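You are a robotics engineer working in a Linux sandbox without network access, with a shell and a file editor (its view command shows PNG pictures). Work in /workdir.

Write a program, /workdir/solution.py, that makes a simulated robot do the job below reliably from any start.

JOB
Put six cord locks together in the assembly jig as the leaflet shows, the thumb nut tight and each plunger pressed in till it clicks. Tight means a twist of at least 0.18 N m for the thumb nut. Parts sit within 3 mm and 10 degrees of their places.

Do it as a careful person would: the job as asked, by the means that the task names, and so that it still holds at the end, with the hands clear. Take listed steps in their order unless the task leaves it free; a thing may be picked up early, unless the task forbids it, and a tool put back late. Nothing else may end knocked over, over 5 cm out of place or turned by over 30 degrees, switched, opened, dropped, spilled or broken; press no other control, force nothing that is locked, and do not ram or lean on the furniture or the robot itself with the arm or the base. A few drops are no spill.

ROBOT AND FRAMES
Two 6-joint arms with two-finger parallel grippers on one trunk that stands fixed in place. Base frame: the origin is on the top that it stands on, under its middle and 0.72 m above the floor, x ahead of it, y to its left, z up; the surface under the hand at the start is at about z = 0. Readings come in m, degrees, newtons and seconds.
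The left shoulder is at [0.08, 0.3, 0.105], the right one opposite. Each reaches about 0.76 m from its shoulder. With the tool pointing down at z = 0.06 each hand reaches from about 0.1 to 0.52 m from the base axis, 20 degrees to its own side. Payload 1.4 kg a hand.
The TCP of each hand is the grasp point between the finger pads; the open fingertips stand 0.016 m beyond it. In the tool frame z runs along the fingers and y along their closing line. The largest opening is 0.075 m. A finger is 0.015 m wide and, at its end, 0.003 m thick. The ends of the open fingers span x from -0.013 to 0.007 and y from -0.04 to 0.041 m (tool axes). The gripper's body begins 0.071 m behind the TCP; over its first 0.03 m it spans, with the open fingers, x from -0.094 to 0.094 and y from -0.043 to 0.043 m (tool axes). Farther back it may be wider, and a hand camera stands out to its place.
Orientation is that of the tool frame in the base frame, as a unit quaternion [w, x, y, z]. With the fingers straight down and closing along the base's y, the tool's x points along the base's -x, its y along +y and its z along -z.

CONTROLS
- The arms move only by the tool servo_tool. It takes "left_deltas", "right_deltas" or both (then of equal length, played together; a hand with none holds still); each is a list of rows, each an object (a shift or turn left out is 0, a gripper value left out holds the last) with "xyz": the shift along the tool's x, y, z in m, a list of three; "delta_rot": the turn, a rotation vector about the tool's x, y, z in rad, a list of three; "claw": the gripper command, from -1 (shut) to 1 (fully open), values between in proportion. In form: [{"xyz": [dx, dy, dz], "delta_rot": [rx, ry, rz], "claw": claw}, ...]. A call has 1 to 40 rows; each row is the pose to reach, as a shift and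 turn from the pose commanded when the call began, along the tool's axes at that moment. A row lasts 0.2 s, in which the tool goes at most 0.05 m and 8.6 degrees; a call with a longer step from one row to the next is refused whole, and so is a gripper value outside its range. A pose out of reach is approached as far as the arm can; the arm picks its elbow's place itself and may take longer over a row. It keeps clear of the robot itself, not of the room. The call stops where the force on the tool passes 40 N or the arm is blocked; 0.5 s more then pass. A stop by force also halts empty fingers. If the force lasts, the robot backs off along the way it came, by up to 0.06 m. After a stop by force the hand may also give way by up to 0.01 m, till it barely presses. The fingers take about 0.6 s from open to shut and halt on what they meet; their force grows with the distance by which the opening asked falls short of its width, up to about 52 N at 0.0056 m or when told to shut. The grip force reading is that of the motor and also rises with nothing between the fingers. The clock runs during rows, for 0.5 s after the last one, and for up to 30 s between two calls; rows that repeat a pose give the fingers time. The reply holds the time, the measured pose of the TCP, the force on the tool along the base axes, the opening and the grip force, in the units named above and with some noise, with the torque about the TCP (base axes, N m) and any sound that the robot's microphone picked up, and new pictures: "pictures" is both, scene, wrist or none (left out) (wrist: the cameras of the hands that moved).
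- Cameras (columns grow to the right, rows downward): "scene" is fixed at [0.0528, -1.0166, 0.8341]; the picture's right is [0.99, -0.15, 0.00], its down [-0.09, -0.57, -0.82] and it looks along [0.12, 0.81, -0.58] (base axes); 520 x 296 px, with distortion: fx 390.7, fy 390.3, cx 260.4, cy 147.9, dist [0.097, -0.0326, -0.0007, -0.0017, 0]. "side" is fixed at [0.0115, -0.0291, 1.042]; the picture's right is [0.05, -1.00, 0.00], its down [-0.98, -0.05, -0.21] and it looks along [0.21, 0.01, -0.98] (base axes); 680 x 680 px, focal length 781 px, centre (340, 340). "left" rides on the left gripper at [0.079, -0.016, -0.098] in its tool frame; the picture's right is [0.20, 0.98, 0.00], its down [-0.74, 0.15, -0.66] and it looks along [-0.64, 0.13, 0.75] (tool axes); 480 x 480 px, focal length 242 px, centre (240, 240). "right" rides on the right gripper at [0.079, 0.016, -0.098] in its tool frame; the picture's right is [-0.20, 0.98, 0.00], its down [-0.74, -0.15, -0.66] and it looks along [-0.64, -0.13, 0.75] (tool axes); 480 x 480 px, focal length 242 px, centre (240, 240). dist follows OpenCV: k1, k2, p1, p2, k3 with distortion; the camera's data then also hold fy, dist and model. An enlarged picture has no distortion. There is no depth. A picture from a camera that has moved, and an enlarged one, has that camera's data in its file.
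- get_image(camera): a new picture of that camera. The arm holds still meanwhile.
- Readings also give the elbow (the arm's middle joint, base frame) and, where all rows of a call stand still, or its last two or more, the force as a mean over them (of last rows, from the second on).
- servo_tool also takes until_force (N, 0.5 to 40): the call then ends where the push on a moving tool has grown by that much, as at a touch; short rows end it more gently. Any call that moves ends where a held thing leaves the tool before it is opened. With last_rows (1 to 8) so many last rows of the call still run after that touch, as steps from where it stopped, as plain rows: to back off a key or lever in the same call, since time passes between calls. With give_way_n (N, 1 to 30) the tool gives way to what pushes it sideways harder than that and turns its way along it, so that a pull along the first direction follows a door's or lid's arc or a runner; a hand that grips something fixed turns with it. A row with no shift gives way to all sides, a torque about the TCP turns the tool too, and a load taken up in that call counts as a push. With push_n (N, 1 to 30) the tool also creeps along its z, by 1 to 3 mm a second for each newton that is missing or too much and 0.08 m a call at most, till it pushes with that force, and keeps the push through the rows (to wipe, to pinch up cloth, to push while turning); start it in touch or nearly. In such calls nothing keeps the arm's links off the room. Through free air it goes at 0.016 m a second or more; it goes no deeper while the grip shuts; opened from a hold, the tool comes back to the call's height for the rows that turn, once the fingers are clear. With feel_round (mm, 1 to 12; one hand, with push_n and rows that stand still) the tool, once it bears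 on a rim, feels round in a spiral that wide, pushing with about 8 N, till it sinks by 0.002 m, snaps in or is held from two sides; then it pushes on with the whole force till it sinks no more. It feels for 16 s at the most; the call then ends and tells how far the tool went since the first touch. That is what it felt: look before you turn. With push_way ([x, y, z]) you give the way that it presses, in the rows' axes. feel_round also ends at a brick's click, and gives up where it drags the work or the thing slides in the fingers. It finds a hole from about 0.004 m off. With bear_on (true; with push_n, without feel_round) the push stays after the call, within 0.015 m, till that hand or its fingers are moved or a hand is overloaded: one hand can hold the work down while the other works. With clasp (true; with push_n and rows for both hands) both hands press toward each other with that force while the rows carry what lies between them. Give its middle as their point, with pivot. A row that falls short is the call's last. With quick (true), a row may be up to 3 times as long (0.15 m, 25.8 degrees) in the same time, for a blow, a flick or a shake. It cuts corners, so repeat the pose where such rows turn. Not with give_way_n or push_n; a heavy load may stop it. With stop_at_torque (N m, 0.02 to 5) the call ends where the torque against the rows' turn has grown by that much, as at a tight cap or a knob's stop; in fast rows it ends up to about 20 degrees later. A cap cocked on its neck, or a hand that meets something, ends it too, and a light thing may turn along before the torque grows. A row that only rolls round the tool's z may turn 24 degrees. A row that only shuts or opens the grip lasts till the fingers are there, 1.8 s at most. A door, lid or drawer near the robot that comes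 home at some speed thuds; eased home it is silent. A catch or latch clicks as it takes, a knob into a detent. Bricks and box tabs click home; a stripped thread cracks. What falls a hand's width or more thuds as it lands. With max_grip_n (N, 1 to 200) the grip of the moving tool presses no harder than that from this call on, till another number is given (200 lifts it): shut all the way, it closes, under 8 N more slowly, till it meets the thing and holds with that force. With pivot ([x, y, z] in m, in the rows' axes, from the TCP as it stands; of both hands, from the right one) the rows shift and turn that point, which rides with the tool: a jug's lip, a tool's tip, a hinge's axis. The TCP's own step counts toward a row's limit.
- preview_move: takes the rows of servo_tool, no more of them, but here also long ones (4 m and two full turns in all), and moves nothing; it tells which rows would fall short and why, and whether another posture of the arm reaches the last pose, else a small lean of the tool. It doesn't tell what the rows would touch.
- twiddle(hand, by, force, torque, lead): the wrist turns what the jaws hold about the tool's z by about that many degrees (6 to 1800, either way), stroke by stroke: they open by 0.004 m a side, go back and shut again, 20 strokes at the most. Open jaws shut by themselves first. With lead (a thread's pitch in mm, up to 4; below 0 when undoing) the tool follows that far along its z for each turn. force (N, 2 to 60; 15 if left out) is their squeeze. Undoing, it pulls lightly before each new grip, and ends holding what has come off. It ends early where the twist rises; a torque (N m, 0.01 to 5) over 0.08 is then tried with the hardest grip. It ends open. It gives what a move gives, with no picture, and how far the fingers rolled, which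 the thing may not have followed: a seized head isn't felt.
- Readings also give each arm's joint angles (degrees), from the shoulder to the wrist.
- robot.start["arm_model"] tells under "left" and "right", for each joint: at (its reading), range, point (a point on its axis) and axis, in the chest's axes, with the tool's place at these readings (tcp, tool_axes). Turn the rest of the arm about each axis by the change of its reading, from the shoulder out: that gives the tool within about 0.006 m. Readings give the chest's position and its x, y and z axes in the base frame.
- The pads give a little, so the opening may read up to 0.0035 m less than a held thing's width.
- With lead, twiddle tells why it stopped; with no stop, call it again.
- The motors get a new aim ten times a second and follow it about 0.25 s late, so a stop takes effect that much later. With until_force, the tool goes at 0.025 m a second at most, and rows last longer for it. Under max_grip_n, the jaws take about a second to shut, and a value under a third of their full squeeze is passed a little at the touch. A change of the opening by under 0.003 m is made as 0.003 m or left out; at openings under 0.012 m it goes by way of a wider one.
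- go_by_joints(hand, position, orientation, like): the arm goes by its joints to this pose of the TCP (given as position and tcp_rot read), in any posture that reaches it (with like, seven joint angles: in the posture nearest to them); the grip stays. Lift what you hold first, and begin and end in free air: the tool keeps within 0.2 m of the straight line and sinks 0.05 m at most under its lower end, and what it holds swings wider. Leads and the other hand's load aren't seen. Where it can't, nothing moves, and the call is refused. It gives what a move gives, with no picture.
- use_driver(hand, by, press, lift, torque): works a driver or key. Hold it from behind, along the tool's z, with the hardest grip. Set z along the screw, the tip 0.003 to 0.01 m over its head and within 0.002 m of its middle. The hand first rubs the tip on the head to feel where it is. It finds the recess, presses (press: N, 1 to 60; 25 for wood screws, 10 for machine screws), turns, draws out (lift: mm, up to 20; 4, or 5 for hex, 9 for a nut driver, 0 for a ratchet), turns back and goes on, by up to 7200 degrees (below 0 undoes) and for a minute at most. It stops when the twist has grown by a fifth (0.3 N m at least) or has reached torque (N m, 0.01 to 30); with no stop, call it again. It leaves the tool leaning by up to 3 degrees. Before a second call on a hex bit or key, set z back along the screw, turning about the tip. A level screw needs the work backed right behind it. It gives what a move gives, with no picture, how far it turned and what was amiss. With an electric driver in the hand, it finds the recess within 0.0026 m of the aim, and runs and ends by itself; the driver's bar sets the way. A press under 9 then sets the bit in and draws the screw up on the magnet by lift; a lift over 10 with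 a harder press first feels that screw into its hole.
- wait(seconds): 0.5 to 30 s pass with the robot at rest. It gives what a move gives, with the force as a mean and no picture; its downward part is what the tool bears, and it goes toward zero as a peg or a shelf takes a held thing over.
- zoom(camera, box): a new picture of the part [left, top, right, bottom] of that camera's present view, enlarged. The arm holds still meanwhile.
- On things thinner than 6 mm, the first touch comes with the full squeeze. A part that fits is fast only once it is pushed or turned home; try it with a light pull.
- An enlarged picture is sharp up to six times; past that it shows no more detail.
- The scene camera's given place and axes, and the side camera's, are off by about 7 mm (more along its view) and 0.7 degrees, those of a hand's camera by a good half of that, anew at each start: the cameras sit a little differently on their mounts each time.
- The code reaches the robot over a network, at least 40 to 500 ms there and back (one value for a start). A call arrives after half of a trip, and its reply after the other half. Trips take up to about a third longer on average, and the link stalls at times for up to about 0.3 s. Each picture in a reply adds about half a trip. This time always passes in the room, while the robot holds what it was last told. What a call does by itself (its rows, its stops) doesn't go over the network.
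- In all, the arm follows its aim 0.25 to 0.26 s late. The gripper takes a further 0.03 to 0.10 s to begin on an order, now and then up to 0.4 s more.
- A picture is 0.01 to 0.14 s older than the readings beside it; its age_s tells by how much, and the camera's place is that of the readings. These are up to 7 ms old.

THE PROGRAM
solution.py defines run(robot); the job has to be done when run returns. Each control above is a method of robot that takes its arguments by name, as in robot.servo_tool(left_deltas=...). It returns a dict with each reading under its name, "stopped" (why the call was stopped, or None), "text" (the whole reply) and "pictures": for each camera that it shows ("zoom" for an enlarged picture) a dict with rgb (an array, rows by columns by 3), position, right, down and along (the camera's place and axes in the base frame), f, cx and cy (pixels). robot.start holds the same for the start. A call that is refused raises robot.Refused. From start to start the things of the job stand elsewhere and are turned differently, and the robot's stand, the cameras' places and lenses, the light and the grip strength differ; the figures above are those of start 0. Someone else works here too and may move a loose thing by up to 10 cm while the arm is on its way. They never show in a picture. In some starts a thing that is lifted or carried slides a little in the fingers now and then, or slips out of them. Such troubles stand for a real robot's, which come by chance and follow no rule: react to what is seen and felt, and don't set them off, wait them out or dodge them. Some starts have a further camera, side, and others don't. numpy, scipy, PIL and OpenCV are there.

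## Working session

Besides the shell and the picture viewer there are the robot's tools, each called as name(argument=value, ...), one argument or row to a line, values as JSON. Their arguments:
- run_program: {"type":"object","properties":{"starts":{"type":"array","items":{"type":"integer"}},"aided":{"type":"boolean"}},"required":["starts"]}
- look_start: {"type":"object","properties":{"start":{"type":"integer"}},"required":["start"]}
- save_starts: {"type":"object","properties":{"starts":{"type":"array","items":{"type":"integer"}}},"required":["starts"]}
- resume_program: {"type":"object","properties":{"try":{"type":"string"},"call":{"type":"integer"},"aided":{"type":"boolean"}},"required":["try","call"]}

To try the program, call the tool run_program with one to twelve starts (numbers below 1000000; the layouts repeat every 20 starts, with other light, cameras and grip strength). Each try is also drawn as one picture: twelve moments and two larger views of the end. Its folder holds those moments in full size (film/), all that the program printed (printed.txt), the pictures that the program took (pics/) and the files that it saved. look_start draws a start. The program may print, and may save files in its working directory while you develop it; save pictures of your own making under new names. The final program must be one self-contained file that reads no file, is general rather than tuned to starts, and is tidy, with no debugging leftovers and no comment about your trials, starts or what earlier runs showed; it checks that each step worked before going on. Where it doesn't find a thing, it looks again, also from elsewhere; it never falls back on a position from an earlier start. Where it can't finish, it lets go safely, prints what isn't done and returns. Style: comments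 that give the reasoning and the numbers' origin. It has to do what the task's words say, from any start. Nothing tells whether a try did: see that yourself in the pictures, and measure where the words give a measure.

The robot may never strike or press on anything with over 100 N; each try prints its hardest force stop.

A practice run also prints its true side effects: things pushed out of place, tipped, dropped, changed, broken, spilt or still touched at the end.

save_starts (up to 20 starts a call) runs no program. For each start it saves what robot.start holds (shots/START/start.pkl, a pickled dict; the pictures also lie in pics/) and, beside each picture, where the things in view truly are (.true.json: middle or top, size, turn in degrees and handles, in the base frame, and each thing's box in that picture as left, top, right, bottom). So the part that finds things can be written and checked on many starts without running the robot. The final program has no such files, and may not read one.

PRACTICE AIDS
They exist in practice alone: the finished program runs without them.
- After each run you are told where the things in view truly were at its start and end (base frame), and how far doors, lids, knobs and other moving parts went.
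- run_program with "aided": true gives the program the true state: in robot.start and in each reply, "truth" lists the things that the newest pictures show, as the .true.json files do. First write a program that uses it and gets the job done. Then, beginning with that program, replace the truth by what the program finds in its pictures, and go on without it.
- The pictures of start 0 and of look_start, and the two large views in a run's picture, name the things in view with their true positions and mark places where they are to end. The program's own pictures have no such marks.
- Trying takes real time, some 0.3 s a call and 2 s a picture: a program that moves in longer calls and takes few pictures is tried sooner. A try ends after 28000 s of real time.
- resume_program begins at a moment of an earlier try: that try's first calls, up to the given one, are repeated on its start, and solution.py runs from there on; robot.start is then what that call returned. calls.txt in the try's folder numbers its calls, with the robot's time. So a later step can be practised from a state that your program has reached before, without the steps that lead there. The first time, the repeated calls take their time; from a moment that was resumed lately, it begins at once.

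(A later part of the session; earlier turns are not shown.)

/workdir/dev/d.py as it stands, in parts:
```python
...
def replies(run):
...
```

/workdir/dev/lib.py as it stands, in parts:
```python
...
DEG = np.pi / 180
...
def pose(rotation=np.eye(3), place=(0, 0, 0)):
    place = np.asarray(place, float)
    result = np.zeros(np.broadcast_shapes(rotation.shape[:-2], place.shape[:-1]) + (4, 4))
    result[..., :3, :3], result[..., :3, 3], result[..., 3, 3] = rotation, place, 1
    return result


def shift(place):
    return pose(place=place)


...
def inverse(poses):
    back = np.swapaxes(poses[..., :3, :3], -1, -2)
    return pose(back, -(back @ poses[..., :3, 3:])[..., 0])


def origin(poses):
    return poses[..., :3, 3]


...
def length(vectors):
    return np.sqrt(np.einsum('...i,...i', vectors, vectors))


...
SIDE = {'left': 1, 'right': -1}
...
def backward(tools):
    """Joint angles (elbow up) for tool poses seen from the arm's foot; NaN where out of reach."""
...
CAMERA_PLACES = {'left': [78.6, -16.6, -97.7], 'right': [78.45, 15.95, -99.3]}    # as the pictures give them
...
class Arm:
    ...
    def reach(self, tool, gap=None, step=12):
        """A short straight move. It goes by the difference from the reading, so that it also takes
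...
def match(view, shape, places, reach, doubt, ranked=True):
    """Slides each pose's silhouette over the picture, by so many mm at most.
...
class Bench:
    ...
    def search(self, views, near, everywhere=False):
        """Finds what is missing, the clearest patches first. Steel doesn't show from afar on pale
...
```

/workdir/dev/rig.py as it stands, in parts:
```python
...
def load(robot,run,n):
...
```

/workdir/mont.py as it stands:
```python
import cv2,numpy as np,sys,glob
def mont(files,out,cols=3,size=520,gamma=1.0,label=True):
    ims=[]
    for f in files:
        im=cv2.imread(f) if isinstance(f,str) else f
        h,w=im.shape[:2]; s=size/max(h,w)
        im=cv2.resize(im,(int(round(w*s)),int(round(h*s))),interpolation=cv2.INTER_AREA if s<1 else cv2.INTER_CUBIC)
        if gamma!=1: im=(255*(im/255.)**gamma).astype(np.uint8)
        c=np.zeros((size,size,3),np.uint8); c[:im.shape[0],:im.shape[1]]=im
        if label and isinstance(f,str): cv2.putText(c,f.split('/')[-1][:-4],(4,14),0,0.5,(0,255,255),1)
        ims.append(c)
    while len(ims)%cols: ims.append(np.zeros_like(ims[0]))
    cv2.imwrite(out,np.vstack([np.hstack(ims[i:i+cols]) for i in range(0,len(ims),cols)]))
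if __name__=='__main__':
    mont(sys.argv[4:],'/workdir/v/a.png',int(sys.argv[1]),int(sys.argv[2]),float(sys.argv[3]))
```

run_program(
  starts=[63471,41227,30106,85613],
)

```text
start 63471: the program ran to its end; ended at 1596 s after 1262 calls; force stops 0; side effects: none; picture: runs/049_start63471/film.png
truly, at the start (base frame, m): keeper bar middle [0.44, 0.148, 0.006], turned -90.0 degrees; cord lock ball middle [0.307, 0.104, 0.01], turned 173.0 degrees; small spring middle [0.496, 0.088, 0.005], turned -96.0 degrees; cord lock ball middle [0.499, 0.267, 0.01], turned 146.0 degrees; small spring middle [0.37, 0.138, 0.01], turned -22.0 degrees; cord lock ball middle [0.328, 0.053, 0.01], turned -110.0 degrees; small spring middle [0.487, -0.171, 0.005], turned 123.0 degrees; cord lock ball middle [0.204, 0.002, 0.01], turned 157.0 degrees; small spring middle [0.498, 0.131, 0.005], turned -155.0 degrees; cord lock ball middle [0.218, 0.213, 0.01], turned 65.0 degrees; small spring middle [0.216, 0.067, 0.005], turned 68.0 degrees; cord lock ball middle [0.259, 0.282, 0.01], turned 72.0 degrees; small spring middle [0.488, 0.003, 0.005], turned -56.0 degrees; thumb nut middle [0.168, -0.086, 0.008], turned 40.0 degrees; loose plunger middle [0.09, 0.011, 0.006], turned 162.0 degrees; loose plunger middle [0.125, -0.092, 0.006], turned -95.0 degrees
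truly, at the end (base frame, m): keeper bar middle [0.27, 0.023, 0.024], turned -90.0 degrees; cord lock ball middle [0.27, 0.095, 0.019], turned 91.0 degrees; small spring middle [0.269, 0.096, 0.016], turned -41.0 degrees; cord lock ball middle [0.27, -0.05, 0.019], turned 91.0 degrees; small spring middle [0.27, 0.127, 0.016], turned 23.0 degrees; cord lock ball middle [0.27, -0.082, 0.019], turned 92.0 degrees; small spring middle [0.271, -0.049, 0.016], turned 95.0 degrees; cord lock ball middle [0.27, -0.019, 0.019], turned -90.0 degrees; small spring middle [0.27, -0.02, 0.016], turned 28.0 degrees; cord lock ball middle [0.27, 0.064, 0.019], turned -90.0 degrees; small spring middle [0.269, 0.064, 0.016], turned 156.0 degrees; cord lock ball middle [0.27, 0.128, 0.019], turned -90.0 degrees; small spring middle [0.27, -0.083, 0.016], turned 1.0 degrees; thumb nut middle [0.27, 0.022, 0.038], turned 158.0 degrees; loose plunger middle [0.27, 0.064, 0.032], turned -90.0 degrees; loose plunger middle [0.27, -0.05, 0.032], turned -89.0 degrees
All six cord locks are put together.
troubles 1 real 1723 cpu 115

start 41227: the program ran to its end; ended at 1572 s after 1237 calls; force stops 0; side effects: none; picture: runs/049_start41227/film.png
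truly, at the start (base frame, m): keeper bar middle [0.44, 0.148, 0.006], turned -90.0 degrees; cord lock ball middle [0.311, 0.053, 0.01], turned 68.0 degrees; small spring middle [0.32, -0.113, 0.005], turned -120.0 degrees; cord lock ball middle [0.343, 0.38, 0.01], turned -151.0 degrees; small spring middle [0.136, -0.073, 0.005], turned 29.0 degrees; cord lock ball middle [0.474, -0.021, 0.01], turned -96.0 degrees; small spring middle [0.443, -0.215, 0.005], turned 127.0 degrees; cord lock ball middle [0.225, 0.29, 0.01], turned -93.0 degrees; cord lock ball middle [0.218, 0.03, 0.01], turned 176.0 degrees; cord lock ball middle [0.455, -0.113, 0.01], turned -152.0 degrees; small spring middle [0.503, -0.12, 0.005], turned 31.0 degrees; thumb nut middle [0.13, 0.049, 0.008], turned 103.0 degrees; loose plunger middle [0.195, -0.101, 0.006], turned -30.0 degrees; loose plunger middle [0.206, -0.026, 0.006], turned 119.0 degrees; loose plunger middle [0.498, 0.084, 0.006], turned 54.0 degrees; loose plunger middle [0.155, -0.214, 0.006], turned -148.0 degrees
truly, at the end (base frame, m): keeper bar middle [0.27, 0.022, 0.024], turned -90.0 degrees; cord lock ball middle [0.27, 0.095, 0.019], turned 87.0 degrees; small spring middle [0.27, -0.05, 0.016], turned -120.0 degrees; cord lock ball middle [0.27, -0.051, 0.019], turned 91.0 degrees; small spring middle [0.27, -0.083, 0.016], turned 101.0 degrees; cord lock ball middle [0.27, -0.019, 0.019], turned -91.0 degrees; cord lock ball middle [0.27, 0.127, 0.019], turned 89.0 degrees; cord lock ball middle [0.27, 0.063, 0.019], turned 91.0 degrees; cord lock ball middle [0.27, -0.083, 0.019], turned -89.0 degrees; small spring middle [0.269, -0.02, 0.016], turned 1.0 degrees; thumb nut middle [0.27, 0.022, 0.038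], turned 66.0 degrees; loose plunger middle [0.27, -0.083, 0.032], turned -89.0 degrees; loose plunger middle [0.27, -0.019, 0.032], turned 89.0 degrees; loose plunger middle [0.27, 0.063, 0.032], turned 91.0 degrees; loose plunger middle [0.27, -0.051, 0.032], turned -89.0 degrees; loose plunger middle [0.27, 0.095, 0.032], turned 87.0 degrees
All six cord locks are put together.
troubles 2 real 1636 cpu 102

start 30106: the program ran to its end; ended at 1871 s after 1311 calls; force stops 0; side effects: none; picture: runs/049_start30106/film.png
truly, at the start (base frame, m): keeper bar middle [0.465, 0.068, 0.006], turned -87.0 degrees; cord lock ball middle [0.196, 0.295, 0.01], turned 89.0 degrees; small spring middle [0.518, -0.144, 0.005], turned -97.0 degrees; cord lock ball middle [0.355, 0.436, 0.01], turned 101.0 degrees; small spring middle [0.417, 0.196, 0.005], turned 83.0 degrees; cord lock ball middle [0.422, 0.369, 0.01], turned -98.0 degrees; small spring middle [0.348, 0.11, 0.005], turned 12.0 degrees; cord lock ball middle [0.457, 0.29, 0.01], turned 85.0 degrees; small spring middle [0.409, 0.138, 0.005], turned 174.0 degrees; cord lock ball middle [0.471, 0.247, 0.01], turned 130.0 degrees; small spring middle [0.203, 0.037, 0.005], turned 50.0 degrees; cord lock ball middle [0.432, -0.129, 0.01], turned -89.0 degrees; small spring middle [0.195, 0.003, 0.005], turned -122.0 degrees; thumb nut middle [0.154, -0.046, 0.008], turned -67.0 degrees; loose plunger middle [0.174, 0.156, 0.006], turned -90.0 degrees; loose plunger middle [0.168, -0.106, 0.006], turned 41.0 degrees
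truly, at the end (base frame, m): keeper bar middle [0.27, 0.122, 0.024], turned -90.0 degrees; cord lock ball middle [0.27, 0.227, 0.019], turned 90.0 degrees; cord lock ball middle [0.27, 0.049, 0.019], turned 90.0 degrees; small spring middle [0.27, 0.194, 0.016], turned -99.0 degrees; cord lock ball middle [0.27, 0.081, 0.019], turned 90.0 degrees; small spring middle [0.27, 0.081, 0.016], turned -165.0 degrees; cord lock ball middle [0.27, 0.195, 0.019], turned -90.0 degrees; small spring middle [0.27, 0.164, 0.016], turned 173.0 degrees; cord lock ball middle [0.27, 0.163, 0.019], turned 89.0 degrees; small spring middle [0.271, 0.049, 0.016], turned -80.0 degrees; cord lock ball middle [0.27, 0.017, 0.019], turned -89.0 degrees; small spring middle [0.271, 0.018, 0.016], turned 106.0 degrees; thumb nut middle [0.27, 0.122, 0.038], turned 171.0 degrees; loose plunger middle [0.27, 0.163, 0.032], turned 89.0 degrees; loose plunger middle [0.27, 0.081, 0.032], turned -92.0 degrees; loose plunger middle [0.27, 0.017, 0.032], turned -89.0 degrees
All six cord locks are put together.
troubles 2 real 1868 cpu 111

start 85613: the program ran to its end; ended at 1792 s after 1279 calls; force stops 0; side effects: none; picture: runs/049_start85613/film.png
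truly, at the start (base frame, m): keeper bar middle [0.44, 0.148, 0.006], turned -90.0 degrees; cord lock ball middle [0.394, 0.101, 0.01], turned -92.0 degrees; small spring middle [0.183, -0.137, 0.005], turned -2.0 degrees; cord lock ball middle [0.494, 0.243, 0.01], turned 100.0 degrees; small spring middle [0.437, -0.135, 0.005], turned -56.0 degrees; cord lock ball middle [0.502, 0.117, 0.01], turned -15.0 degrees; cord lock ball middle [0.171, 0.123, 0.01], turned -109.0 degrees; small spring middle [0.314, 0.177, 0.005], turned -150.0 degrees; cord lock ball middle [0.309, 0.075, 0.01], turned 176.0 degrees; small spring middle [0.427, -0.208, 0.004], turned 93.0 degrees; cord lock ball middle [0.139, -0.122, 0.01], turned -52.0 degrees; small spring middle [0.48, -0.178, 0.005], turned 63.0 degrees; thumb nut middle [0.488, -0.218, 0.008], turned -136.0 degrees; loose plunger middle [0.208, 0.283, 0.006], turned -149.0 degrees; loose plunger middle [0.503, 0.026, 0.006], turned 68.0 degrees; loose plunger middle [0.198, -0.083, 0.006], turned 64.0 degrees
truly, at the end (base frame, m): keeper bar middle [0.27, 0.022, 0.024], turned 90.0 degrees; cord lock ball middle [0.27, -0.019, 0.019], turned -90.0 degrees; small spring middle [0.271, -0.051, 0.016], turned 0.0 degrees; cord lock ball middle [0.27, 0.127, 0.019], turned -91.0 degrees; small spring middle [0.271, -0.018, 0.016], turned 108.0 degrees; cord lock ball middle [0.27, -0.05, 0.019], turned -91.0 degrees; cord lock ball middle [0.27, 0.096, 0.019], turned -89.0 degrees; small spring middle [0.271, 0.127, 0.016], turned 44.0 degrees; cord lock ball middle [0.27, 0.063, 0.019], turned 90.0 degrees; cord lock ball middle [0.27, -0.083, 0.019], turned -89.0 degrees; small spring middle [0.27, 0.065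, 0.016], turned 53.0 degrees; thumb nut middle [0.27, 0.023, 0.038], turned -162.0 degrees; loose plunger middle [0.27, 0.127, 0.032], turned 88.0 degrees; loose plunger middle [0.27, 0.063, 0.032], turned -90.0 degrees; loose plunger middle [0.27, -0.083, 0.032], turned -89.0 degrees; loose plunger middle [0.27, -0.019, 0.032], turned -90.0 degrees
All six cord locks are put together.
troubles 3 real 1839 cpu 103
```

```bash
cd /workdir && grep TROUBLE runs/049*/log.txt; sed -n 1,125p src/b_geometry.py | sed -n 70,125p; grep -m1 servo_tool runs/049_start63471/replies.txt | cut -c1-1200
```

```text
runs/049_start30106/log.txt:499 TROUBLE the thumb nut doesn't go in
runs/049_start30106/log.txt:765 TROUBLE the fingers don't have the spring
runs/049_start41227/log.txt:213 TROUBLE the ball hasn't stayed as it was put
runs/049_start41227/log.txt:495 TROUBLE the thumb nut doesn't go in
runs/049_start63471/log.txt:598 TROUBLE something is in the way of the left hand
runs/049_start85613/log.txt:906 TROUBLE something is in the way of the right hand
runs/049_start85613/log.txt:1098 TROUBLE the fingers don't have the plunger
runs/049_start85613/log.txt:1199 TROUBLE the fingers don't have the plunger

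def between(first, last, count):
    """So many even steps of a straight move; the first pose is left out."""
    share = np.arange(1, count + 1)[:, None] / count
    change = inverse(first) @ last
    return first @ nudge(share * np.r_[rotation_vector(change), origin(change)])


# The arm with all joints at zero, seen from its foot (from robot.start["arm_model"]): yaw, three
# pitch joints, the wrist's side swing and the roll. The limits lie 2 degrees inside the ranges,
# but the shoulder leans back only half way: nothing looks behind the robot.
SIDE = {'left': 1, 'right': -1}
JOINT_AXES = np.array([Z, Y, Y, Y, X, Z])
JOINT_POINTS = np.array([[0, 0, 0], [20, 0, 105], [20, 0, 369],
                         [265, 0, 429], [265, 0, 355], [265, 0, 355.]])
TOOL_DOWN = pose(np.diag([-1., 1, -1]))
TOOL_AT_ZERO = shift([221, 0, 188.75]) @ TOOL_DOWN
LOWEST = np.array([-148, -44, -88, -178, -88, -118]) * DEG
HIGHEST = np.array([148, 118, 85, -2, 88, 118]) * DEG


def link_poses(joints):
    """How each of the six links has moved from its place at zero."""
    turns = [turn(axis, joints[..., k], JOINT_POINTS[k]) for k, axis in enumerate(JOINT_AXES)]
    return list(itertools.accumulate(turns, np.matmul))


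def forward(joints):
    return link_poses(joints)[-1] @ TOOL_AT_ZERO


def backward(tools):
    """Joint angles (elbow up) for tool poses seen from the arm's foot; NaN where out of reach."""
    wrist = carry(tools @ inverse(TOOL_AT_ZERO), JOINT_POINTS[4])[..., 0, :]
    yaw = np.arctan2(wrist[..., 1], wrist[..., 0])
    rest = turn(Z, -yaw) @ tools @ TOOL_DOWN
    pitch = np.arctan2(rest[..., 0, 2], rest[..., 2, 2])
    swing = -np.arcsin(np.clip(rest[..., 1, 2], -1, 1))
    roll = np.arctan2(rest[..., 1, 0], rest[..., 1, 1])
    upper, fore, drop = np.diff(JOINT_POINTS[1:5], axis=0)
    out = length(wrist[..., :2]) - JOINT_POINTS[1, 0] - drop[2] * np.sin(pitch)
    up = wrist[..., 2] - JOINT_POINTS[1, 2] - drop[2] * np.cos(pitch)
    a, b = length(upper), length(fore)
    cosine = (out ** 2 + up ** 2 - a * a - b * b) / (2 * a * b)
    bend = np.arccos(np.where(abs(cosine) <= 1, cosine, np.nan))
    shoulder = np.arctan2(out, up) - np.arctan2(b * np.sin(bend), a + b * np.cos(bend))
    elbow = bend - np.arctan2(fore[0], fore[2])
    return np.stack([yaw, shoulder, elbow, pitch - shoulder - elbow, swing, roll], -1)


def joint_room(joints):
    """How far the nearest joint is from its limit, or the elbow from straight (at -76 degrees).
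    A wall can stand 195 mm beside an arm, so its bulky elbow leans out by 110 mm at most."""
    room = np.minimum(joints - LOWEST, HIGHEST - joints).min(-1)
    lean = (264 * np.sin(-joints[..., 1]) - 20) * abs(np.sin(joints[..., 0]))
    return np.nan_to_num(np.min([room, (joints[..., 2] + 76 * DEG) / 5, (110 - lean) / 264], 0), nan=-1)
1 servo_tool {'left_deltas': (9, {'xyz': [0.13167676123132493, 0.031046619651363974, -0.08247294398004597], 'delta_rot': [-0.030707934366329803, -0.34292383410868665, -0.13706309483482312]})} || clock: 2.4 | left_position: [0.2676, 0.3282, 0.194] | left_tcp_rot: [0.172, -0.068, 0.983, 0.012] | left_contact_force: [1.4, -0.4, 1.4] | left_wrist_torque: [0.03, 0.05, -0.03] | left_finger_gap: 0.075 | left_gripper_force: 0.1 | left_joint angles: [-7.7, -19.8, 0.0, 104.7, 75.3, 90.1, 0.2] | left_elbow: [-0.0089, 0.2909, 0.353] | right_position: [0.4, -0.2978, 0.1304] | right_tcp_rot: [0.003, 0.0, 1.0, 0.002] | right_contact_force: [0.4, 0.5, 0.4] | right_wrist_torque: [-0.01, 0.01, 0.0] | right_finger_gap: 0.075 | right_gripper_force: 0.0 | right_joint angles: [0.3, 24.9, 0.0, 72.8, 81.8, 89.8, 0.3] | right_elbow: [0.1907, -0.299, 0.3442] | left joints allow a turn about the tool's z of: [130.0, -130.0] | chest position: [0.0001, -0.0, 0.105] | chest axes: [[1.0, 0.0, 0.0], [0.0, 1.0, 0.0], [0.0, 0.0, 1.0]]
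```

```bash
cd /workdir && cat > dev/t60.py <<'EOF'
from d import *
import re
rows=[]
for f in sorted(glob.glob('/workdir/runs/04*/replies.txt')):
    for l in open(f):
        m=re.match(r"(\d+) servo_tool \{'(\w+)_deltas",l)
        if not m: continue
        h=m[2]
        g=lambda k:np.array(eval(re.search(h+'_'+k+r': (\[.*?\])',l)[1]))
        try: F=g('contact_force');J=g('joint angles');P=g('position')
        except Exception: continue
        st=re.search(r'stopped[^|]*|out of reach[^|]*',l)
        rows.append((J[3],length(F),f.split('/')[-2],int(m[1]),P,st and st[0][:100]))
e=np.array([r[0] for r in rows]);F=np.array([r[1] for r in rows])
for a,b in [(0,15),(15,18),(18,21),(21,25),(25,30),(30,40),(40,60),(60,180)]:
    k=(e>=a)&(e<b)
    if k.any(): print(a,b,k.sum(),np.percentile(F[k],[50,90,99,100]))
for r in rows:
    if r[5]: print(r)
EOF
cd dev && python3 t60.py
```

```text
25 30 7 [ 7.51  9.38  9.99 10.05]
30 40 68 [ 7.47 11.86 13.17 13.34]
40 60 1150 [ 5.2   9.71 11.85 12.86]
60 180 29521 [ 2.44  5.71 14.66 28.57]
(np.float64(95.9), np.float64(2.9832867780352594), '042_start220', 585, array([ 0.22, -0.03,  0.06]), 'stopped in row 14 (right hand): the torque grew by the amount asked; the commanded pose is now the m')
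(np.float64(74.4), np.float64(4.001249804748511), '042_start221', 541, array([0.21, 0.09, 0.06]), 'stopped in row 10 (right hand): the torque grew by the amount asked; the commanded pose is now the m')
(np.float64(73.9), np.float64(2.8319604517012595), '042_start223', 564, array([0.27, 0.03, 0.06]), 'stopped in row 14 (right hand): the torque grew by the amount asked; the commanded pose is now the m')
(np.float64(87.2), np.float64(2.9427877939124323), '042_start225', 505, array([0.27, 0.03, 0.06]), 'stopped in row 12 (left hand): the torque grew by the amount asked; the commanded pose is now the me')
(np.float64(98.5), np.float64(1.3341664064126333), '042_start228', 191, array([ 0.32, -0.11,  0.04]), 'stopped in row 1 (right hand): the held thing left the tool; the commanded pose is now the measured ')
(np.float64(133.4), np.float64(2.9681644159311658), '042_start228', 229, array([ 0.18, -0.14,  0.05]), 'stopped in row 2 (right hand): the held thing left the tool; the commanded pose is now the measured ')
(np.float64(132.2), np.float64(3.009983388658482), '042_start228', 257, array([ 0.18, -0.15,  0.05]), 'stopped in row 2 (right hand): the held thing left the tool; the commanded pose is now the measured ')
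(np.float64(96.5), np.float64(1.1), '042_start228', 315, array([ 0.33, -0.11,  0.05]), 'stopped in row 2 (right hand): the held thing left the tool; the commanded pose is now the measured ')
(np.float64(111.4), np.float64(2.3366642891095846), '042_start228', 476, array([ 0.22, -0.16,  0.03]), 'stopped in row 1 (right hand): the held thing left the tool; the commanded pose is now the measured ')
(np.float64(77.6), np.float64(1.319090595827292), '042_start231', 494, array([0.26, 0.04, 0.06]), 'stopped in row 6 (right hand): the torque grew by the amount asked; the commanded pose is now the me')
(np.float64(89.8), np.float64(1.3638181696985856), '042_start231', 920, array([0.17, 0.1 , 0.05]), 'stopped in row 15 (right hand): the held thing left the tool; the commanded pose is now the measured')
(np.float64(94.4), np.float64(1.1532562594670797), '042_start232', 439, array([ 0.23, -0.03,  0.06]), 'stopped in row 16 (right hand): the torque grew by the amount asked; the commanded pose is now the m')
(np.float64(102.6), np.float64(2.202271554554524), '042_start232', 460, array([ 0.23, -0.03,  0.06]), "out of reach, approached as far as the arm can: row 1 (row 1: the arm can't take that pose from this")
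(np.float64(74.9), np.float64(4.8207883172775805), '042_start236', 515, array([0.27, 0.02, 0.06]), 'stopped in row 13 (right hand): the torque grew by the amount asked; the commanded pose is now the m')
(np.float64(90.4), np.float64(4.469899327725402), '044_start222', 423, array([0.27, 0.01, 0.06]), 'stopped in row 12 (left hand): the torque grew by the amount asked; the commanded pose is now the me')
(np.float64(108.7), np.float64(2.8653097563788803), '044_start224', 572, array([0.27, 0.12, 0.05]), 'stopped in row 13 (left hand): the torque grew by the amount asked; the commanded pose is now the me')
(np.float64(86.6), np.float64(5.006995106848018), '044_start227', 568, array([0.27, 0.03, 0.06]), 'stopped in row 13 (left hand): the torque grew by the amount asked; the commanded pose is now the me')
(np.float64(74.4), np.float64(4.71805044483418), '044_start228', 468, array([0.27, 0.02, 0.06]), 'stopped in row 15 (right hand): the torque grew by the amount asked; the commanded pose is now the m')
(np.float64(80.9), np.float64(6.040695324215582), '044_start228', 1471, array([ 0.11, -0.22,  0.11]), 'out of reach, approached as far as the arm can: row 9 (row 9: the arm would meet the other arm; shor')
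(np.float64(80.9), np.float64(6.291263784010332), '044_start228', 1472, array([ 0.11, -0.22,  0.11]), 'out of reach, approached as far as the arm can: row 1 (row 1: the arm would meet the other arm; shor')
(np.float64(106.8), np.float64(1.0488088481701514), '044_start229', 505, array([0.27, 0.12, 0.05]), 'stopped in row 14 (left hand): the torque grew by the amount asked; the commanded pose is now the me')
(np.float64(115.0), np.float64(2.6476404589747453), '044_start230', 644, array([0.27, 0.07, 0.06]), 'stopped in row 16 (left hand): the torque grew by the amount asked; the commanded pose is now the me')
(np.float64(104.9), np.float64(2.3790754506740637), '044_start230', 748, array([0.27, 0.28, 0.19]), 'stopped in row 14 (left hand): the held thing left the tool; the commanded pose is now the measured ')
(np.float64(73.4), np.float64(5.630275304103699), '044_start233', 537, array([0.27, 0.01, 0.06]), 'stopped in row 14 (right hand): the torque grew by the amount asked; the commanded pose is now the m')
(np.float64(73.3), np.float64(4.8999999999999995), '044_start234', 497, array([0.27, 0.02, 0.06]), 'stopped in row 12 (right hand): the torque grew by the amount asked; the commanded pose is now the m')
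(np.float64(81.5), np.float64(4.508880127038198), '044_start234', 1967, array([ 0.08, -0.21,  0.12]), 'out of reach, approached as far as the arm can: row 2 (row 2: the arm would meet the other arm; shor')
(np.float64(87.3), np.float64(5.574047003748713), '044_start234', 1975, array([ 0.1 , -0.21,  0.11]), 'out of reach, approached as far as the arm can: row 16 (row 16: the arm would meet the other arm; sh')
(np.float64(87.3), np.float64(5.574047003748713), '044_start234', 1976, array([ 0.1 , -0.21,  0.11]), 'out of reach, approached as far as the arm can: row 1 (row 1: the arm would meet the other arm; shor')
(np.float64(83.1), np.float64(6.512296062065975), '044_start235', 465, array([0.23, 0.01, 0.06]), 'stopped in row 13 (right hand): the torque grew by the amount asked; the commanded pose is now the m')
(np.float64(71.9), np.float64(5.1254268114958), '044_start237', 462, array([0.27, 0.02, 0.06]), 'stopped in row 16 (right hand): the torque grew by the amount asked; the commanded pose is now the m')
(np.float64(67.3), np.float64(5.342284155677232), '044_start238', 510, array([0.22, 0.08, 0.06]), 'stopped in row 7 (right hand): the torque grew by the amount asked; the commanded pose is now the me')
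(np.float64(119.3), np.float64(1.6583123951777), '047_start226', 417, array([0.27, 0.12, 0.06]), 'stopped in row 4 (left hand): the torque grew by the amount asked; the commanded pose is now the mea')
(np.float64(73.0), np.float64(6.45832795698701), '047_start227', 398, array([0.44, 0.15, 0.04]), 'stopped in row 2 (left hand): the held thing left the tool; the commanded pose is now the measured o')
(np.float64(85.9), np.float64(0.787400787401181), '047_start227', 592, array([0.27, 0.03, 0.06]), 'stopped in row 12 (left hand): the torque grew by the amount asked; the commanded pose is now the me')
(np.float64(99.7), np.float64(1.51657508881031), '047_start227', 602, array([0.27, 0.02, 0.05]), "out of reach, approached as far as the arm can: row 1 (row 1: the arm can't take that pose from this")
(np.float64(109.3), np.float64(0.7071067811865476), '047_start239', 365, array([ 0.26, -0.23,  0.18]), 'stopped in row 6 (right hand): the held thing left the tool; the commanded pose is now the measured ')
(np.float64(100.8), np.float64(3.6523964735499352), '047_start239', 514, array([ 0.27, -0.07,  0.06]), 'stopped in row 16 (right hand): the torque grew by the amount asked; the commanded pose is now the m')
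(np.float64(65.1), np.float64(2.353720459187964), '047_start239', 617, array([ 0.33, -0.01,  0.07]), 'stopped in row 7 (left hand): the held thing left the tool; the commanded pose is now the measured o')
(np.float64(95.6), np.float64(4.310452412450461), '047_start240', 547, array([ 0.22, -0.02,  0.06]), 'stopped in row 14 (right hand): the torque grew by the amount asked; the commanded pose is now the m')
(np.float64(70.0), np.float64(4.201190307520001), '047_start241', 444, array([0.21, 0.09, 0.06]), 'stopped in row 7 (right hand): the torque grew by the amount asked; the commanded pose is now the me')
(np.float64(90.9), np.float64(4.536518488885503), '047_start242', 432, array([0.27, 0.01, 0.06]), 'stopped in row 12 (left hand): the torque grew by the amount asked; the commanded pose is now the me')
(np.float64(74.4), np.float64(3.0298514815086235), '047_start243', 531, array([0.27, 0.03, 0.06]), 'stopped in row 14 (right hand): the torque grew by the amount asked; the commanded pose is now the m')
(np.float64(80.0), np.float64(1.6522711641858308), '047_start243', 1315, array([ 0.23, -0.01,  0.08]), 'stopped in row 7 (left hand): the held thing left the tool; the commanded pose is now the measured o')
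(np.float64(108.0), np.float64(1.3), '047_start244', 563, array([0.27, 0.12, 0.06]), 'stopped in row 15 (left hand): the torque grew by the amount asked; the commanded pose is now the me')
(np.float64(93.1), np.float64(0.5099019513592785), '047_start245', 326, array([0.43, 0.22, 0.06]), 'stopped in row 5 (left hand): the held thing left the tool; the commanded pose is now the measured o')
(np.float64(84.9), np.float64(3.552463933666322), '047_start245', 508, array([0.27, 0.03, 0.06]), 'stopped in row 15 (left hand): the torque grew by the amount asked; the commanded pose is now the me')
(np.float64(52.6), np.float64(4.110960958218893), '047_start245', 701, array([ 0.49, -0.08,  0.05]), 'stopped in row 2 (right hand): the held thing left the tool; the commanded pose is now the measured ')
(np.float64(76.0), np.float64(4.618441295502196), '047_start248', 479, array([0.27, 0.02, 0.06]), 'stopped in row 13 (right hand): the torque grew by the amount asked; the commanded pose is now the m')
(np.float64(106.8), np.float64(0.469041575982343), '047_start249', 446, array([0.27, 0.12, 0.06]), 'stopped in row 15 (left hand): the torque grew by the amount asked; the commanded pose is now the me')
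(np.float64(73.7), np.float64(5.943904440685432), '047_start254', 582, array([0.27, 0.03, 0.06]), 'stopped in row 12 (right hand): the torque grew by the amount asked; the commanded pose is now the m')
(np.float64(121.8), np.float64(2.947880594596735), '049_start30106', 594, array([0.27, 0.12, 0.06]), 'stopped in row 3 (left hand): the torque grew by the amount asked; the commanded pose is now the mea')
(np.float64(86.3), np.float64(1.4177446878757824), '049_start41227', 598, array([0.27, 0.02, 0.06]), 'stopped in row 13 (left hand): the torque grew by the amount asked; the commanded pose is now the me')
(np.float64(77.1), np.float64(3.6878177829171546), '049_start63471', 470, array([0.27, 0.04, 0.06]), 'stopped in row 6 (right hand): the torque grew by the amount asked; the commanded pose is now the me')
(np.float64(73.1), np.float64(3.001666203960727), '049_start85613', 434, array([0.27, 0.02, 0.06]), 'stopped in row 14 (right hand): the torque grew by the amount asked; the commanded pose is now the m')
(np.float64(154.6), np.float64(2.23606797749979), '049_start85613', 867, array([ 0.19, -0.1 ,  0.04]), "out of reach, approached as far as the arm can: row 1 (row 1: the arm would meet the robot's body; s")
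```

```bash
cd /workdir && cat runs/048_start63471/pics/798_zoom.json; echo; cat dev/d.py; cat > dev/t61.py <<'EOF'
from d import *
import json
for n in ('792','798'):
    j=json.load(open(f'/workdir/runs/048_start63471/pics/{n}_zoom.json'))
    C=pose(np.array([j['right'],j['down'],j['along']]).T,np.array(j['position'])*1000)
    for hand,s in SIDE.items():
        axes = [[.2029 * s, -.7386, -.6429], [.9792, .153 * s, .1332 * s], [0, -.6566, .7543]]
        M=pose(Rotation.from_matrix(axes).as_matrix(), CAMERA_PLACES[hand])
        T=C@inverse(M);print(n,hand,origin(T),T[:3,2],backward(inverse(shift([60,300*s,0]))@T)/DEG)
EOF
cd dev; python3 t61.py; grep -h "out of reach" ../runs/042_start232/replies.txt ../runs/049_start85613/replies.txt | grep servo | sed 's/.*out of reach/OOR/' | cut -c1-400
```

```text
{"position": [0.5364, -0.044, 0.1561], "right": [-0.6714, -0.7363, -0.0836], "down": [-0.6066, 0.4813, 0.6327], "along": [-0.4256, 0.4755, -0.7699], "f": 1452.5, "cx": 258.0, "cy": 522.0, "age_s": 0.054}
import sys,pickle,glob,time; sys.path[:0]=['/workdir/dev','/workdir']
import lib
from lib import *
from mont import mont
np.set_printoptions(precision=2,suppress=True,linewidth=190)
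def survey(n): return pickle.load(open(sorted(glob.glob(f'/workdir/runs/*_start{n}/d.pkl'))[-1],'rb'))
def show(ims,cols=4,size=400,gamma=.8,out='a'): mont([np.ascontiguousarray(i[...,::-1]) if i.ndim==3 else cv2.cvtColor(np.clip(i,0,255).astype(np.uint8),8) for i in ims],f'/workdir/v/{out}.png',cols,size,gamma)
def draw(v,S,T,txt='',crop=300):
    im=v.rgb.copy()
    if S is None: c=(240,240)
    else:
        P,N,o=S.edges(v,T);px=v.pixels(carry(T,P));c=tuple(px.mean(0))
        for p in px: cv2.circle(im,tuple((p*16).astype(int)),14,(255,60,0),-1,16,4)
    im=cv2.getRectSubPix(im,(crop,crop),c);cv2.putText(im,txt,(3,24),0,.8,(255,255,0),2);return im
def noted(run,pat):
    out=[]
    for f in sorted(glob.glob(f'/workdir/runs/{run}*/v/{pat}*.pkl')):
        v,n,T=pickle.load(open(f,'rb'));out.append((v,{s.name:s for s in GRIPS}.get(n),T))
    return out
def replies(run):
    import re,ast
    out={}
    for l in open(glob.glob(f'/workdir/runs/{run}*/replies.txt')[0]):
        n=int(l.split()[0]);d={'call':l.split(' || ')[0],'extra':[]}
        for f in l.split(' || ',1)[1].strip().split(' | '):
            k,_,v=f.partition(': ')
            try: d[k]=np.array(ast.literal_eval(v))
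            except Exception: d['extra'].append(f)
        out[n]=d
    return out
def read(d,h):
    w,x,y,z=d[h+'_tcp_rot'];return pose(Rotation.from_quat([x,y,z,w]).as_matrix(),d[h+'_position']*1000)
SURVEYS=sorted(glob.glob('/workdir/runs/*/s.pkl'))
def cal(f):
    B,views,tips=pickle.load(open(f,'rb'));B.calibration=Calibration(B.arms,views,tips);return B,B.calibration,tips
def overlay(C,v):
    im=v.rgb.copy()
    for (n,size),P,c in zip(FIXTURES.items(),C.fixtures.values(),[(255,0,0),(0,0,255),(255,0,255)]):
        W=carry(P,top_rim(*size)[0]);W=W[v.scale(W)<20]
        for p in v.pixels(W): cv2.circle(im,tuple((np.clip(p,-99,999)*16).astype(int)),24,c,-1,16,4)
    return im
View.mat=Arm.mat=np.float32([-.26,-.15,4.7])
_cal=cal
def cal(f):
    import os
    B,C,tips=_cal(f)
    for a in B.arms:
        p=f[:-5]+f'pics/000_{a.hand}.png'
        if 'mat' not in a.__dict__ and os.path.exists(p):
            a.mat=mat_tints(cv2.imread(p)[...,::-1])
            for v in C.views:
                if v.arm is a: v.mat=a.mat
    return B,C,tips
792 left [442.95 -35.12  78.84] [ 0.25 -0.18 -0.95] [-47.27  37.11 -20.73 -33.85   3.5  -94.78]
792 right [443.52 -35.19  77.32] [ 0.25 -0.18 -0.95] [  38.54   30.27  -11.52  -23.71  -17.13 -155.9 ]
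798 left [484.54  14.18  56.48] [ 0.08  0.04 -1.  ] [-33.69  45.6  -33.17 -14.77   4.49 159.46]
798 right [484.87  14.07  54.9 ] [ 0.08  0.04 -1.  ] [ 41.36  58.39 -55.8   -7.53  -1.09 107.97]
OOR, approached as far as the arm can: row 1 (row 1: the arm can't take that pose from this posture; short by 0.0 m and 3.0 degrees) | right joints allow a turn about the tool's z of: [200.0, -40.0] | chest position: [0.0, 0.0001, 0.1051] | chest axes: [[1.0, 0.0, 0.0], [0.0, 1.0, 0.0], [0.0, 0.0, 1.0]]
OOR, approached as far as the arm can: row 1 (row 1: the arm would meet the robot's body; short by 0.006 m and 0.0 degrees) | right joints allow a turn about the tool's z of: [0.0, -120.0] | chest position: [-0.0001, -0.0, 0.1047] | chest axes: [[1.0, 0.0, 0.0], [0.0, 1.0, 0.0], [0.0, 0.0, 1.0]]
```

```bash
cd /workdir && grep -h "out of reach" runs/0[34]*/replies.txt | grep servo_tool | sed -E "s/^([0-9]+) servo_tool \{'([a-z]+)_deltas': \(([0-9]+).*out of reach, approached as far as the arm can:/\1 \2 rows=\3/; s/\| (left|right) joints.*//; s/\| chest.*//" | cut -c1-260 | head -40; grep -h "fall short" runs/04[79]*/replies.txt | sed 's/.*|| //' | cut -c1-330 | awk 'NR%12==0' | head
```

```text
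386 left rows=11 row 10 (row 10: the arm would meet the other arm; short by 0.003 m and 0.0 degrees) | right_position: [0.2678, -0.3296, 0.194] | right_tcp_rot: [0.176, 0.07, 0.982, -0.011] | right_contact_force: [-2.1, -0.1, -2.4] | right_wrist_torque: [-0.01
420 left rows=10 row 9 (row 9: the arm would meet the robot's body; short by 0.003 m and 0.0 degrees) | right_position: [0.2668, -0.3293, 0.1923] | right_tcp_rot: [0.173, 0.071, 0.982, -0.014] | right_contact_force: [0.4, 0.0, -0.3] | right_wrist_torque: [0.03
453 left rows=11 row 9 (row 9: the arm would meet the other arm; short by 0.009 m and 1.0 degrees) | right_position: [0.2681, -0.3289, 0.1924] | right_tcp_rot: [0.172, 0.07, 0.983, -0.013] | right_contact_force: [-1.3, -1.0, -1.7] | right_wrist_torque: [0.0, -
465 left rows=6 row 4 (row 4: the arm would meet the robot's body; short by 0.006 m and 3.0 degrees) | right_position: [0.2678, -0.3288, 0.1931] | right_tcp_rot: [0.174, 0.069, 0.982, -0.013] | right_contact_force: [1.1, -1.1, -0.5] | right_wrist_torque: [0.05
467 left rows=11 row 1 (row 1: the arm would meet the other arm; short by 0.003 m and 0.0 degrees) | right_position: [0.2678, -0.3288, 0.1931] | right_tcp_rot: [0.174, 0.069, 0.982, -0.013] | right_contact_force: [-0.6, -0.8, -0.5] | right_wrist_torque: [0.04,
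525 left rows=11 row 10 (row 10: the arm would meet the other arm; short by 0.003 m and 0.0 degrees) | right_position: [0.2665, -0.3299, 0.1939] | right_tcp_rot: [0.173, 0.066, 0.983, -0.014] | right_contact_force: [-1.6, -0.1, -1.3] | right_wrist_torque: [-0.
536 left rows=15 row 14 (row 14: the arm would meet the other arm; short by 0.01 m and 1.0 degrees) | right_position: [0.2665, -0.3298, 0.1939] | right_tcp_rot: [0.173, 0.066, 0.983, -0.014] | right_contact_force: [-1.6, -0.7, -3.4] | right_wrist_torque: [0.01
389 left rows=12 row 8 (row 8: joint 4 at its end (1 is at the shoulder); short by 0.031 m and 2.0 degrees) | right_position: [0.2676, -0.3294, 0.1955] | right_tcp_rot: [0.174, 0.067, 0.982, -0.014] | right_contact_force: [0.5, 1.7, -0.5] | right_wrist_torque:
1268 left rows=7 row 3 (row 3: the arm would meet the other arm; short by 0.005 m and 2.0 degrees) | right_position: [0.2679, -0.3291, 0.1938] | right_tcp_rot: [0.172, 0.068, 0.983, -0.012] | right_contact_force: [-0.6, -0.7, 0.1] | right_wrist_torque: [-0.01,
465 left rows=1 row 1 (row 1: the arm can't take that pose from this posture; short by 0.0 m and 3.0 degrees) | right_position: [0.2656, -0.3291, 0.1952] | right_tcp_rot: [0.173, 0.069, 0.982, -0.016] | right_contact_force: [1.4, 0.3, 0.4] | right_mean force: 
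901 right rows=3 row 1 (row 1: the arm would meet the robot's body; short by 0.005 m and 0.0 degrees) 
460 right rows=1 row 1 (row 1: the arm can't take that pose from this posture; short by 0.0 m and 3.0 degrees) 
1471 left rows=17 row 9 (row 9: the arm would meet the other arm; short by 0.005 m and 2.0 degrees) | right_position: [0.267, -0.3279, 0.1929] | right_tcp_rot: [0.173, 0.07, 0.982, -0.008] | right_contact_force: [-2.3, -0.2, -1.1] | right_wrist_torque: [-0.03,
1472 left rows=10 row 1 (row 1: the arm would meet the other arm; short by 0.012 m and 2.0 degrees) | right_position: [0.267, -0.3279, 0.1929] | right_tcp_rot: [0.173, 0.07, 0.982, -0.008] | right_contact_force: [-1.1, -0.8, -1.6] | right_wrist_torque: [-0.02,
1967 left rows=7 row 2 (row 2: the arm would meet the other arm; short by 0.008 m and 3.0 degrees) | right_position: [0.268, -0.3298, 0.1934] | right_tcp_rot: [0.172, 0.069, 0.983, -0.011] | right_contact_force: [-0.3, -1.2, -1.5] | right_wrist_torque: [0.03, 
1975 left rows=19 row 16 (row 16: the arm would meet the other arm; short by 0.01 m and 1.0 degrees) | right_position: [0.268, -0.3298, 0.1934] | right_tcp_rot: [0.172, 0.069, 0.983, -0.011] | right_contact_force: [-1.5, 0.4, -1.1] | right_wrist_torque: [0.02,
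1976 left rows=17 row 1 (row 1: the arm would meet the other arm; short by 0.009 m and 2.0 degrees) | right_position: [0.268, -0.3298, 0.1934] | right_tcp_rot: [0.172, 0.069, 0.983, -0.011] | right_contact_force: [-0.6, 0.5, -1.5] | right_wrist_torque: [-0.02,
602 left rows=1 row 1 (row 1: the arm can't take that pose from this posture; short by 0.0 m and 3.0 degrees) | right_position: [0.265, -0.3294, 0.1933] | right_tcp_rot: [0.172, 0.07, 0.982, -0.013] | right_contact_force: [0.1, 0.0, 0.2] | right_mean force: [0
867 right rows=3 row 1 (row 1: the arm would meet the robot's body; short by 0.006 m and 0.0 degrees) 
left hand would fall short: row 32 (row 32: the arm would meet the robot's body; short by 0.007 m and 3.0 degrees; no clear posture reaches the last pose from here; it does with the tool turned by [-8.0, 11.0, -6.0] degrees about the base axes)
```

```bash
cd /workdir && cat dev/t53.py; cat runs/048_start41227/printed.txt | cut -c1-100 | uniq -c; ls runs/048_start41227/film
```

```text
from d import *
SH={s.name:s for s in GRIPS}
def load(f):
    S,views,parts=pickle.load(open(f,'rb'))
    S.parts=[Part(SH[n],T) for n,T in parts]
    if '227' in f: S.parts.append(Part(SPRING,shift([433,-227,5])))
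    return S,views
def specks(views,points,z):
    total=weights=1e-9;least=np.ones(points.shape[:2],np.float32)
    for v in views:
        red,blue,light=v.tints()
        px=v.pixels(points);d=length(points-origin(v.camera))
        op=sample(v.open_part(3),px)*(d<420)
        op=cv2.erode(op.astype(np.float32),disc(8))
        g=sample(np.minimum(np.hypot(red,blue),.3),px)
        g=smooth(g,1.8);g=g-cv2.morphologyEx(g,cv2.MORPH_OPEN,np.ones((15,15)))
        w=op*(250/d)**4
        total=total+w*g;weights=weights+w
        least=np.where(op>.99,np.minimum(least,g),least)
    least[least==1]=0
    return (total/(weights+.01)).astype(np.float32),least
if __name__=='__main__':
  np.set_printoptions(precision=3)
  for f in sorted(glob.glob('/workdir/sc/*.pkl'))[int(sys.argv[1])::2]:
    if '226' in f: continue
    S,views=load(f);P=map_points(1,4)
    u=least_unlike_mat(views,P);u[u>.95]=0
    a=smooth(np.minimum(u,.3),1.8);a=a-cv2.morphologyEx(a,cv2.MORPH_OPEN,np.ones((15,15)))
    b,c=specks(views,P,4)
    x,y=P[...,0],P[...,1]
    ok=(S.off_tall_things(P)>3)&(x<540)&((x>118)|(abs(abs(y)-300)>125))&(length(P)>58)&(x>10)
    s=f[-7:-4]
    for m in (a,b,c):
        true=np.sort([m[length(P[...,:2]-p.middle[:2])<5].max() for p in S.parts if p.shape is SPRING])[:2]
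        pk=(m==cv2.dilate(m,disc(9)))&(m>.005)&ok
        pts=P[pk];val=m[pk][beside(S.solids(),pts).min(1)>2.5]
        s+=f' | {true} {np.sort(val)[::-1][[0,4,14]]}'
    print(s,flush=True)
      1 Having another go: the thumb nut doesn't go in.
      1 Having another go: the spring isn't where it was.
      2 Having another go: the fingers don't have the spring.
     14 Having another go: no hand can get at the spring.
      1 Stopped: no hand can get at the spring. Still to do: fit the spring 41 mm along the jig, fit the plu
00_0s.png
01_49s.png
02_86s.png
03_155s.png
04_223s.png
05_355s.png
06_494s.png
07_722s.png
08_850s.png
09_1053s.png
10_1231s.png
11_1483s.png
```

View /workdir/runs/048_start41227/film.png

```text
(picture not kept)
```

```bash
cd /workdir && grep -E " move |inspect" runs/049_start41227/log.txt | cut -c1-130 | head -70; cat dev/t18.py | head -20; cat dev/t43.py
```

```text
64 inspect [ 148. -215.    0.] 0.00 ('plunger', array([ 146.44, -217.18,    6.05]), np.float64(83.0), np.float64(0.7))
66 inspect [ 184. -103.    0.] 0.00 ('plunger', array([ 187.29, -105.36,    6.05]), np.float64(84.0), np.float64(0.88))
68 inspect [130. -76.   0.] 0.00 ('spring', array([129.37, -75.73,   5.  ]), np.float64(0.0), 0.7)
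70 inspect [203. -34.   0.] 0.00 ('plunger', array([201.81, -31.18,   6.05]), np.float64(84.0), np.float64(0.83))
72 inspect [ 312. -121.    0.] 0.00 ('spring', array([ 313.01, -120.59,    5.  ]), np.float64(0.0), 0.7)
73 inspect [ 282. -160.    0.] 0.00 ('plunger', array([ 280.97, -163.57,    6.05]), np.float64(84.0), np.float64(0.87))
76 inspect [ 448. -124.    0.] 0.00 ('ball', array([ 448.48, -124.58,   10.2 ]), np.float64(0.0), np.float64(0.87))
77 inspect [ 495. -132.    0.] 0.00 ('spring', array([ 496.44, -131.89,    5.  ]), np.float64(0.0), 0.7)
79 inspect [469. -32.   0.] 0.00 ('ball', array([467.71, -30.86,  10.2 ]), np.float64(0.0), np.float64(0.76))
81 inspect [494.  69.   0.] 0.00 ('plunger', array([493.56,  73.75,   6.05]), np.float64(84.0), np.float64(0.84))
83 inspect [375.  20.   0.] 0.00 ('plunger', array([372.  ,  25.39,   6.05]), np.float64(83.0), np.float64(0.62))
85 inspect [306.  46.   0.] 0.00 ('ball', array([306.63,  46.24,  10.2 ]), np.float64(0.0), np.float64(0.87))
86 inspect [297.  59.   0.] 0.00 None
87 inspect [323.  80.   0.] 0.00 ('spring', array([321.86,  82.09,   5.  ]), np.float64(0.0), 0.7)
90 inspect [288. 160.   0.] 0.00 None
92 inspect [200.  96.   0.] 0.00 ('spring', array([199.22,  94.56,   5.  ]), np.float64(0.0), 0.7)
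94 inspect [214.  25.   0.] 0.00 ('ball', array([213.58,  23.61,  10.2 ]), np.float64(0.0), np.float64(0.91))
96 inspect [126.  47.   0.] 0.00 ('thumb nut', array([125.65,  44.66,   8.  ]), np.float64(0.0), np.float64(0.51))
98 inspect [229. 285.   0.] 0.00 ('ball', array([228.98, 284.49,  10.2 ]), np.float64(0.0), np.float64(0.87))
100 inspect [361. 265.   0.] 0.00 None
101 inspect [373. 264.   0.] 0.00 None
103 inspect [349. 373.   0.] 0.00 ('ball', array([349.24, 372.06,  10.2 ]), np.float64(0.0), np.float64(0.88))
106 inspect [ 439. -424.    0.] 0.00 None
109 inspect [ 433. -227.    0.] 0.00 ('spring', array([ 433.48, -224.63,    5.  ]), np.float64(0.0), 0.7)
109 move ball [ 448.48 -124.58   10.2 ] 5.03 right True [-0.  0.  1.]
141 move ball [213.58  23.61  10.2 ] 3.46 left True [-0. -0.  1.]
165 move ball [306.63  46.24  10.2 ] 12.05 left True [-0. -0.  1.]
213 inspect [267.77  89.99  21.59] 9 ('ball', array([268.19,  89.94,  20.97]), np.float64(39.0), np.float64(0.7))
213 move ball [268.19  89.94  20.97] 12.37 left False [ 0.14 -0.63  0.77]
252 inspect [190.09 190.03  11.82] 0.00 ('ball', array([189.85, 190.6 ,  13.26]), np.float64(42.0), np.float64(0.83))
252 move ball [189.85 190.6   13.26] 13.53 right True [ 0.08 -0.67  0.74]
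295 move ball [228.98 284.49  10.2 ] 3.45 left True [ 0. -0.  1.]
331 move ball [467.71 -30.86  10.2 ] 6.80 right True [-0. -0.  1.]
367 move ball [349.24 372.06  10.2 ] 3.89 left True [-0. -0.  1.]
423 move keeper bar [439.62 136.39   5.5 ] 3.68 left True [0. 0. 1.]
449 move thumb nut [125.65  44.66   8.  ] 3.11 left True [-0. -0.  1.]
495 inspect [126.21  44.89  10.73] 0.00 ('thumb nut', array([123.61,  44.28,   8.  ]), np.float64(0.0), np.float64(0.53))
495 move thumb nut [123.61  44.28   8.  ] 3.49 left True [ 0. -0.  1.]
615 move spring [321.86  82.09   5.  ] 7.00 left True [0. 0. 1.]
642 move spring [199.22  94.56   5.  ] 5.04 left True [0. 0. 1.]
671 move spring [129.37 -75.73   5.  ] 5.09 right True [0. 0. 1.]
712 move spring [ 313.01 -120.59    5.  ] 6.09 right True [0. 0. 1.]
735 move spring [ 496.44 -131.89    5.  ] 6.91 right True [0. 0. 1.]
771 move spring [ 433.48 -224.63    5.  ] 5.96 right True [0. 0. 1.]
797 move plunger [371.98  24.54   6.05] 22.07 right False [-0.99  0.    0.1 ]
820 inspect [220.09 240.34  11.81] 0.00 ('plunger', array([221.58, 239.32,  10.6 ]), np.float64(0.0), np.float64(0.9))
820 move plunger [221.58 239.32  10.6 ] 3.08 left True [-0.  0.  1.]
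869 move plunger [201.81 -31.18   6.05] 28.77 right False [-0.99 -0.    0.1 ]
871 move plunger [201.81 -31.18   6.05] 28.91 right False [-0.99 -0.    0.1 ]
902 inspect [ 119.42 -140.4    12.03] 0.00 ('plunger', array([ 123.26, -139.28,   10.6 ]), np.float64(0.0), np.float64(0.79))
902 move plunger [ 187.29 -105.36    6.05] 21.83 right False [-0.99  0.    0.1 ]
928 inspect [160.11 -70.87  11.89] 0.00 ('plunger', array([159.77, -74.04,  10.6 ]), np.float64(0.0), np.float64(0.86))
928 move plunger [159.77 -74.04  10.6 ] 2.91 right True [-0. -0.  1.]
983 move plunger [ 280.97 -163.57    6.05] 31.36 left False [-0.99  0.    0.1 ]
1013 inspect [140.25 100.31  12.05] 0.00 ('plunger', array([141.95, 104.86,  10.6 ]), np.float64(0.0), np.float64(0.75))
1013 move plunger [141.95 104.86  10.6 ] 2.89 left True [-0.  0.  1.]
1057 move plunger [493.56  73.75   6.05] 20.08 left False [-0.99  0.    0.1 ]
1082 inspect [439.68 129.92  10.84] 0.00 ('plunger', array([439.36, 130.28,  10.6 ]), np.float64(0.0), np.float64(0.94))
1082 move plunger [439.36 130.28  10.6 ] 4.10 left True [0. 0. 1.]
1122 move plunger [ 146.44 -217.18    6.05] 21.64 right False [-0.99  0.    0.1 ]
1150 inspect [159.88 -70.06  11.78] 0.00 ('plunger', array([159.91, -71.88,  10.6 ]), np.float64(0.0), np.float64(0.89))
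1150 move plunger [159.91 -71.88  10.6 ] 3.04 right True [-0. -0.  1.]
1191 move plunger [ 123.26 -139.28   10.6 ] 3.99 right True [-0. -0.  1.]
from d import *
def ck(run,n=None):
    fs=sorted(glob.glob(f'/workdir/runs/{run}*/ck/*.pkl'),key=lambda f:int(f.split('/')[-1][:-4]))
    f=[f for f in fs if n is None or int(f.split('/')[-1][:-4])<=n][-1]
    B=pickle.load(open(f,'rb'))
    for p in B.scene.parts: p.shape={s.name:s for s in GRIPS}[p.shape.name]
    B.scene.daring=0;B.surveys=1
    return B
from t18 import *
def scene_of(f):
    B,C,tips=cal(f);C.fit();views=C.views
    S=Scene(C.fixtures);S.parts.append(Part(BAR,find_bar(views)));S.map_tall_things(views);B.scene=S
    return B,S,views
if __name__=='__main__':
  lib.note=lambda *a,**k:None
  out=[]
  for run in sys.argv[1:]:
    B,S,views=scene_of(f'/workdir/runs/{run}/s.pkl')
    P=map_points(1,0)
    im=np.dstack([top_view(views,[v.rgb[...,k] for v in views],P) for k in range(3)]).clip(0,255).astype(np.uint8)
    u=least_unlike_mat(views,P+4*Z)
    im2=cv2.cvtColor((u*1500).clip(0,255).astype(np.uint8),8)
    for I in im,im2:
      for F,c in ((S.walls,(255,0,0)),(S.tubes,(0,0,255))):
        m=cv2.resize((F<0).astype(np.uint8),None,fx=2,fy=2,interpolation=0)
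        cv2.drawContours(I,cv2.findContours(m,1,1)[0],-1,c,1)
      cv2.line(I,(0,int(S.side_wall+560)),(660,int(S.side_wall+560)),(255,0,255))
    for l in open(f'/workdir/runs/{run}/log.txt'):
        if ' inspect ' in l and l[0].isdigit():
            x,y=map(float,l.split('[')[1].split()[:2]);cv2.circle(im2,(int(x+30),int(y+560)),9,(255,160,0) if l.strip().endswith('None') else (0,255,0),1)
    out+=[im,im2] if len(sys.argv)==2 else [im2]
  cv2.imwrite('/workdir/v/a.png',np.hstack(out)[...,::-1])
```

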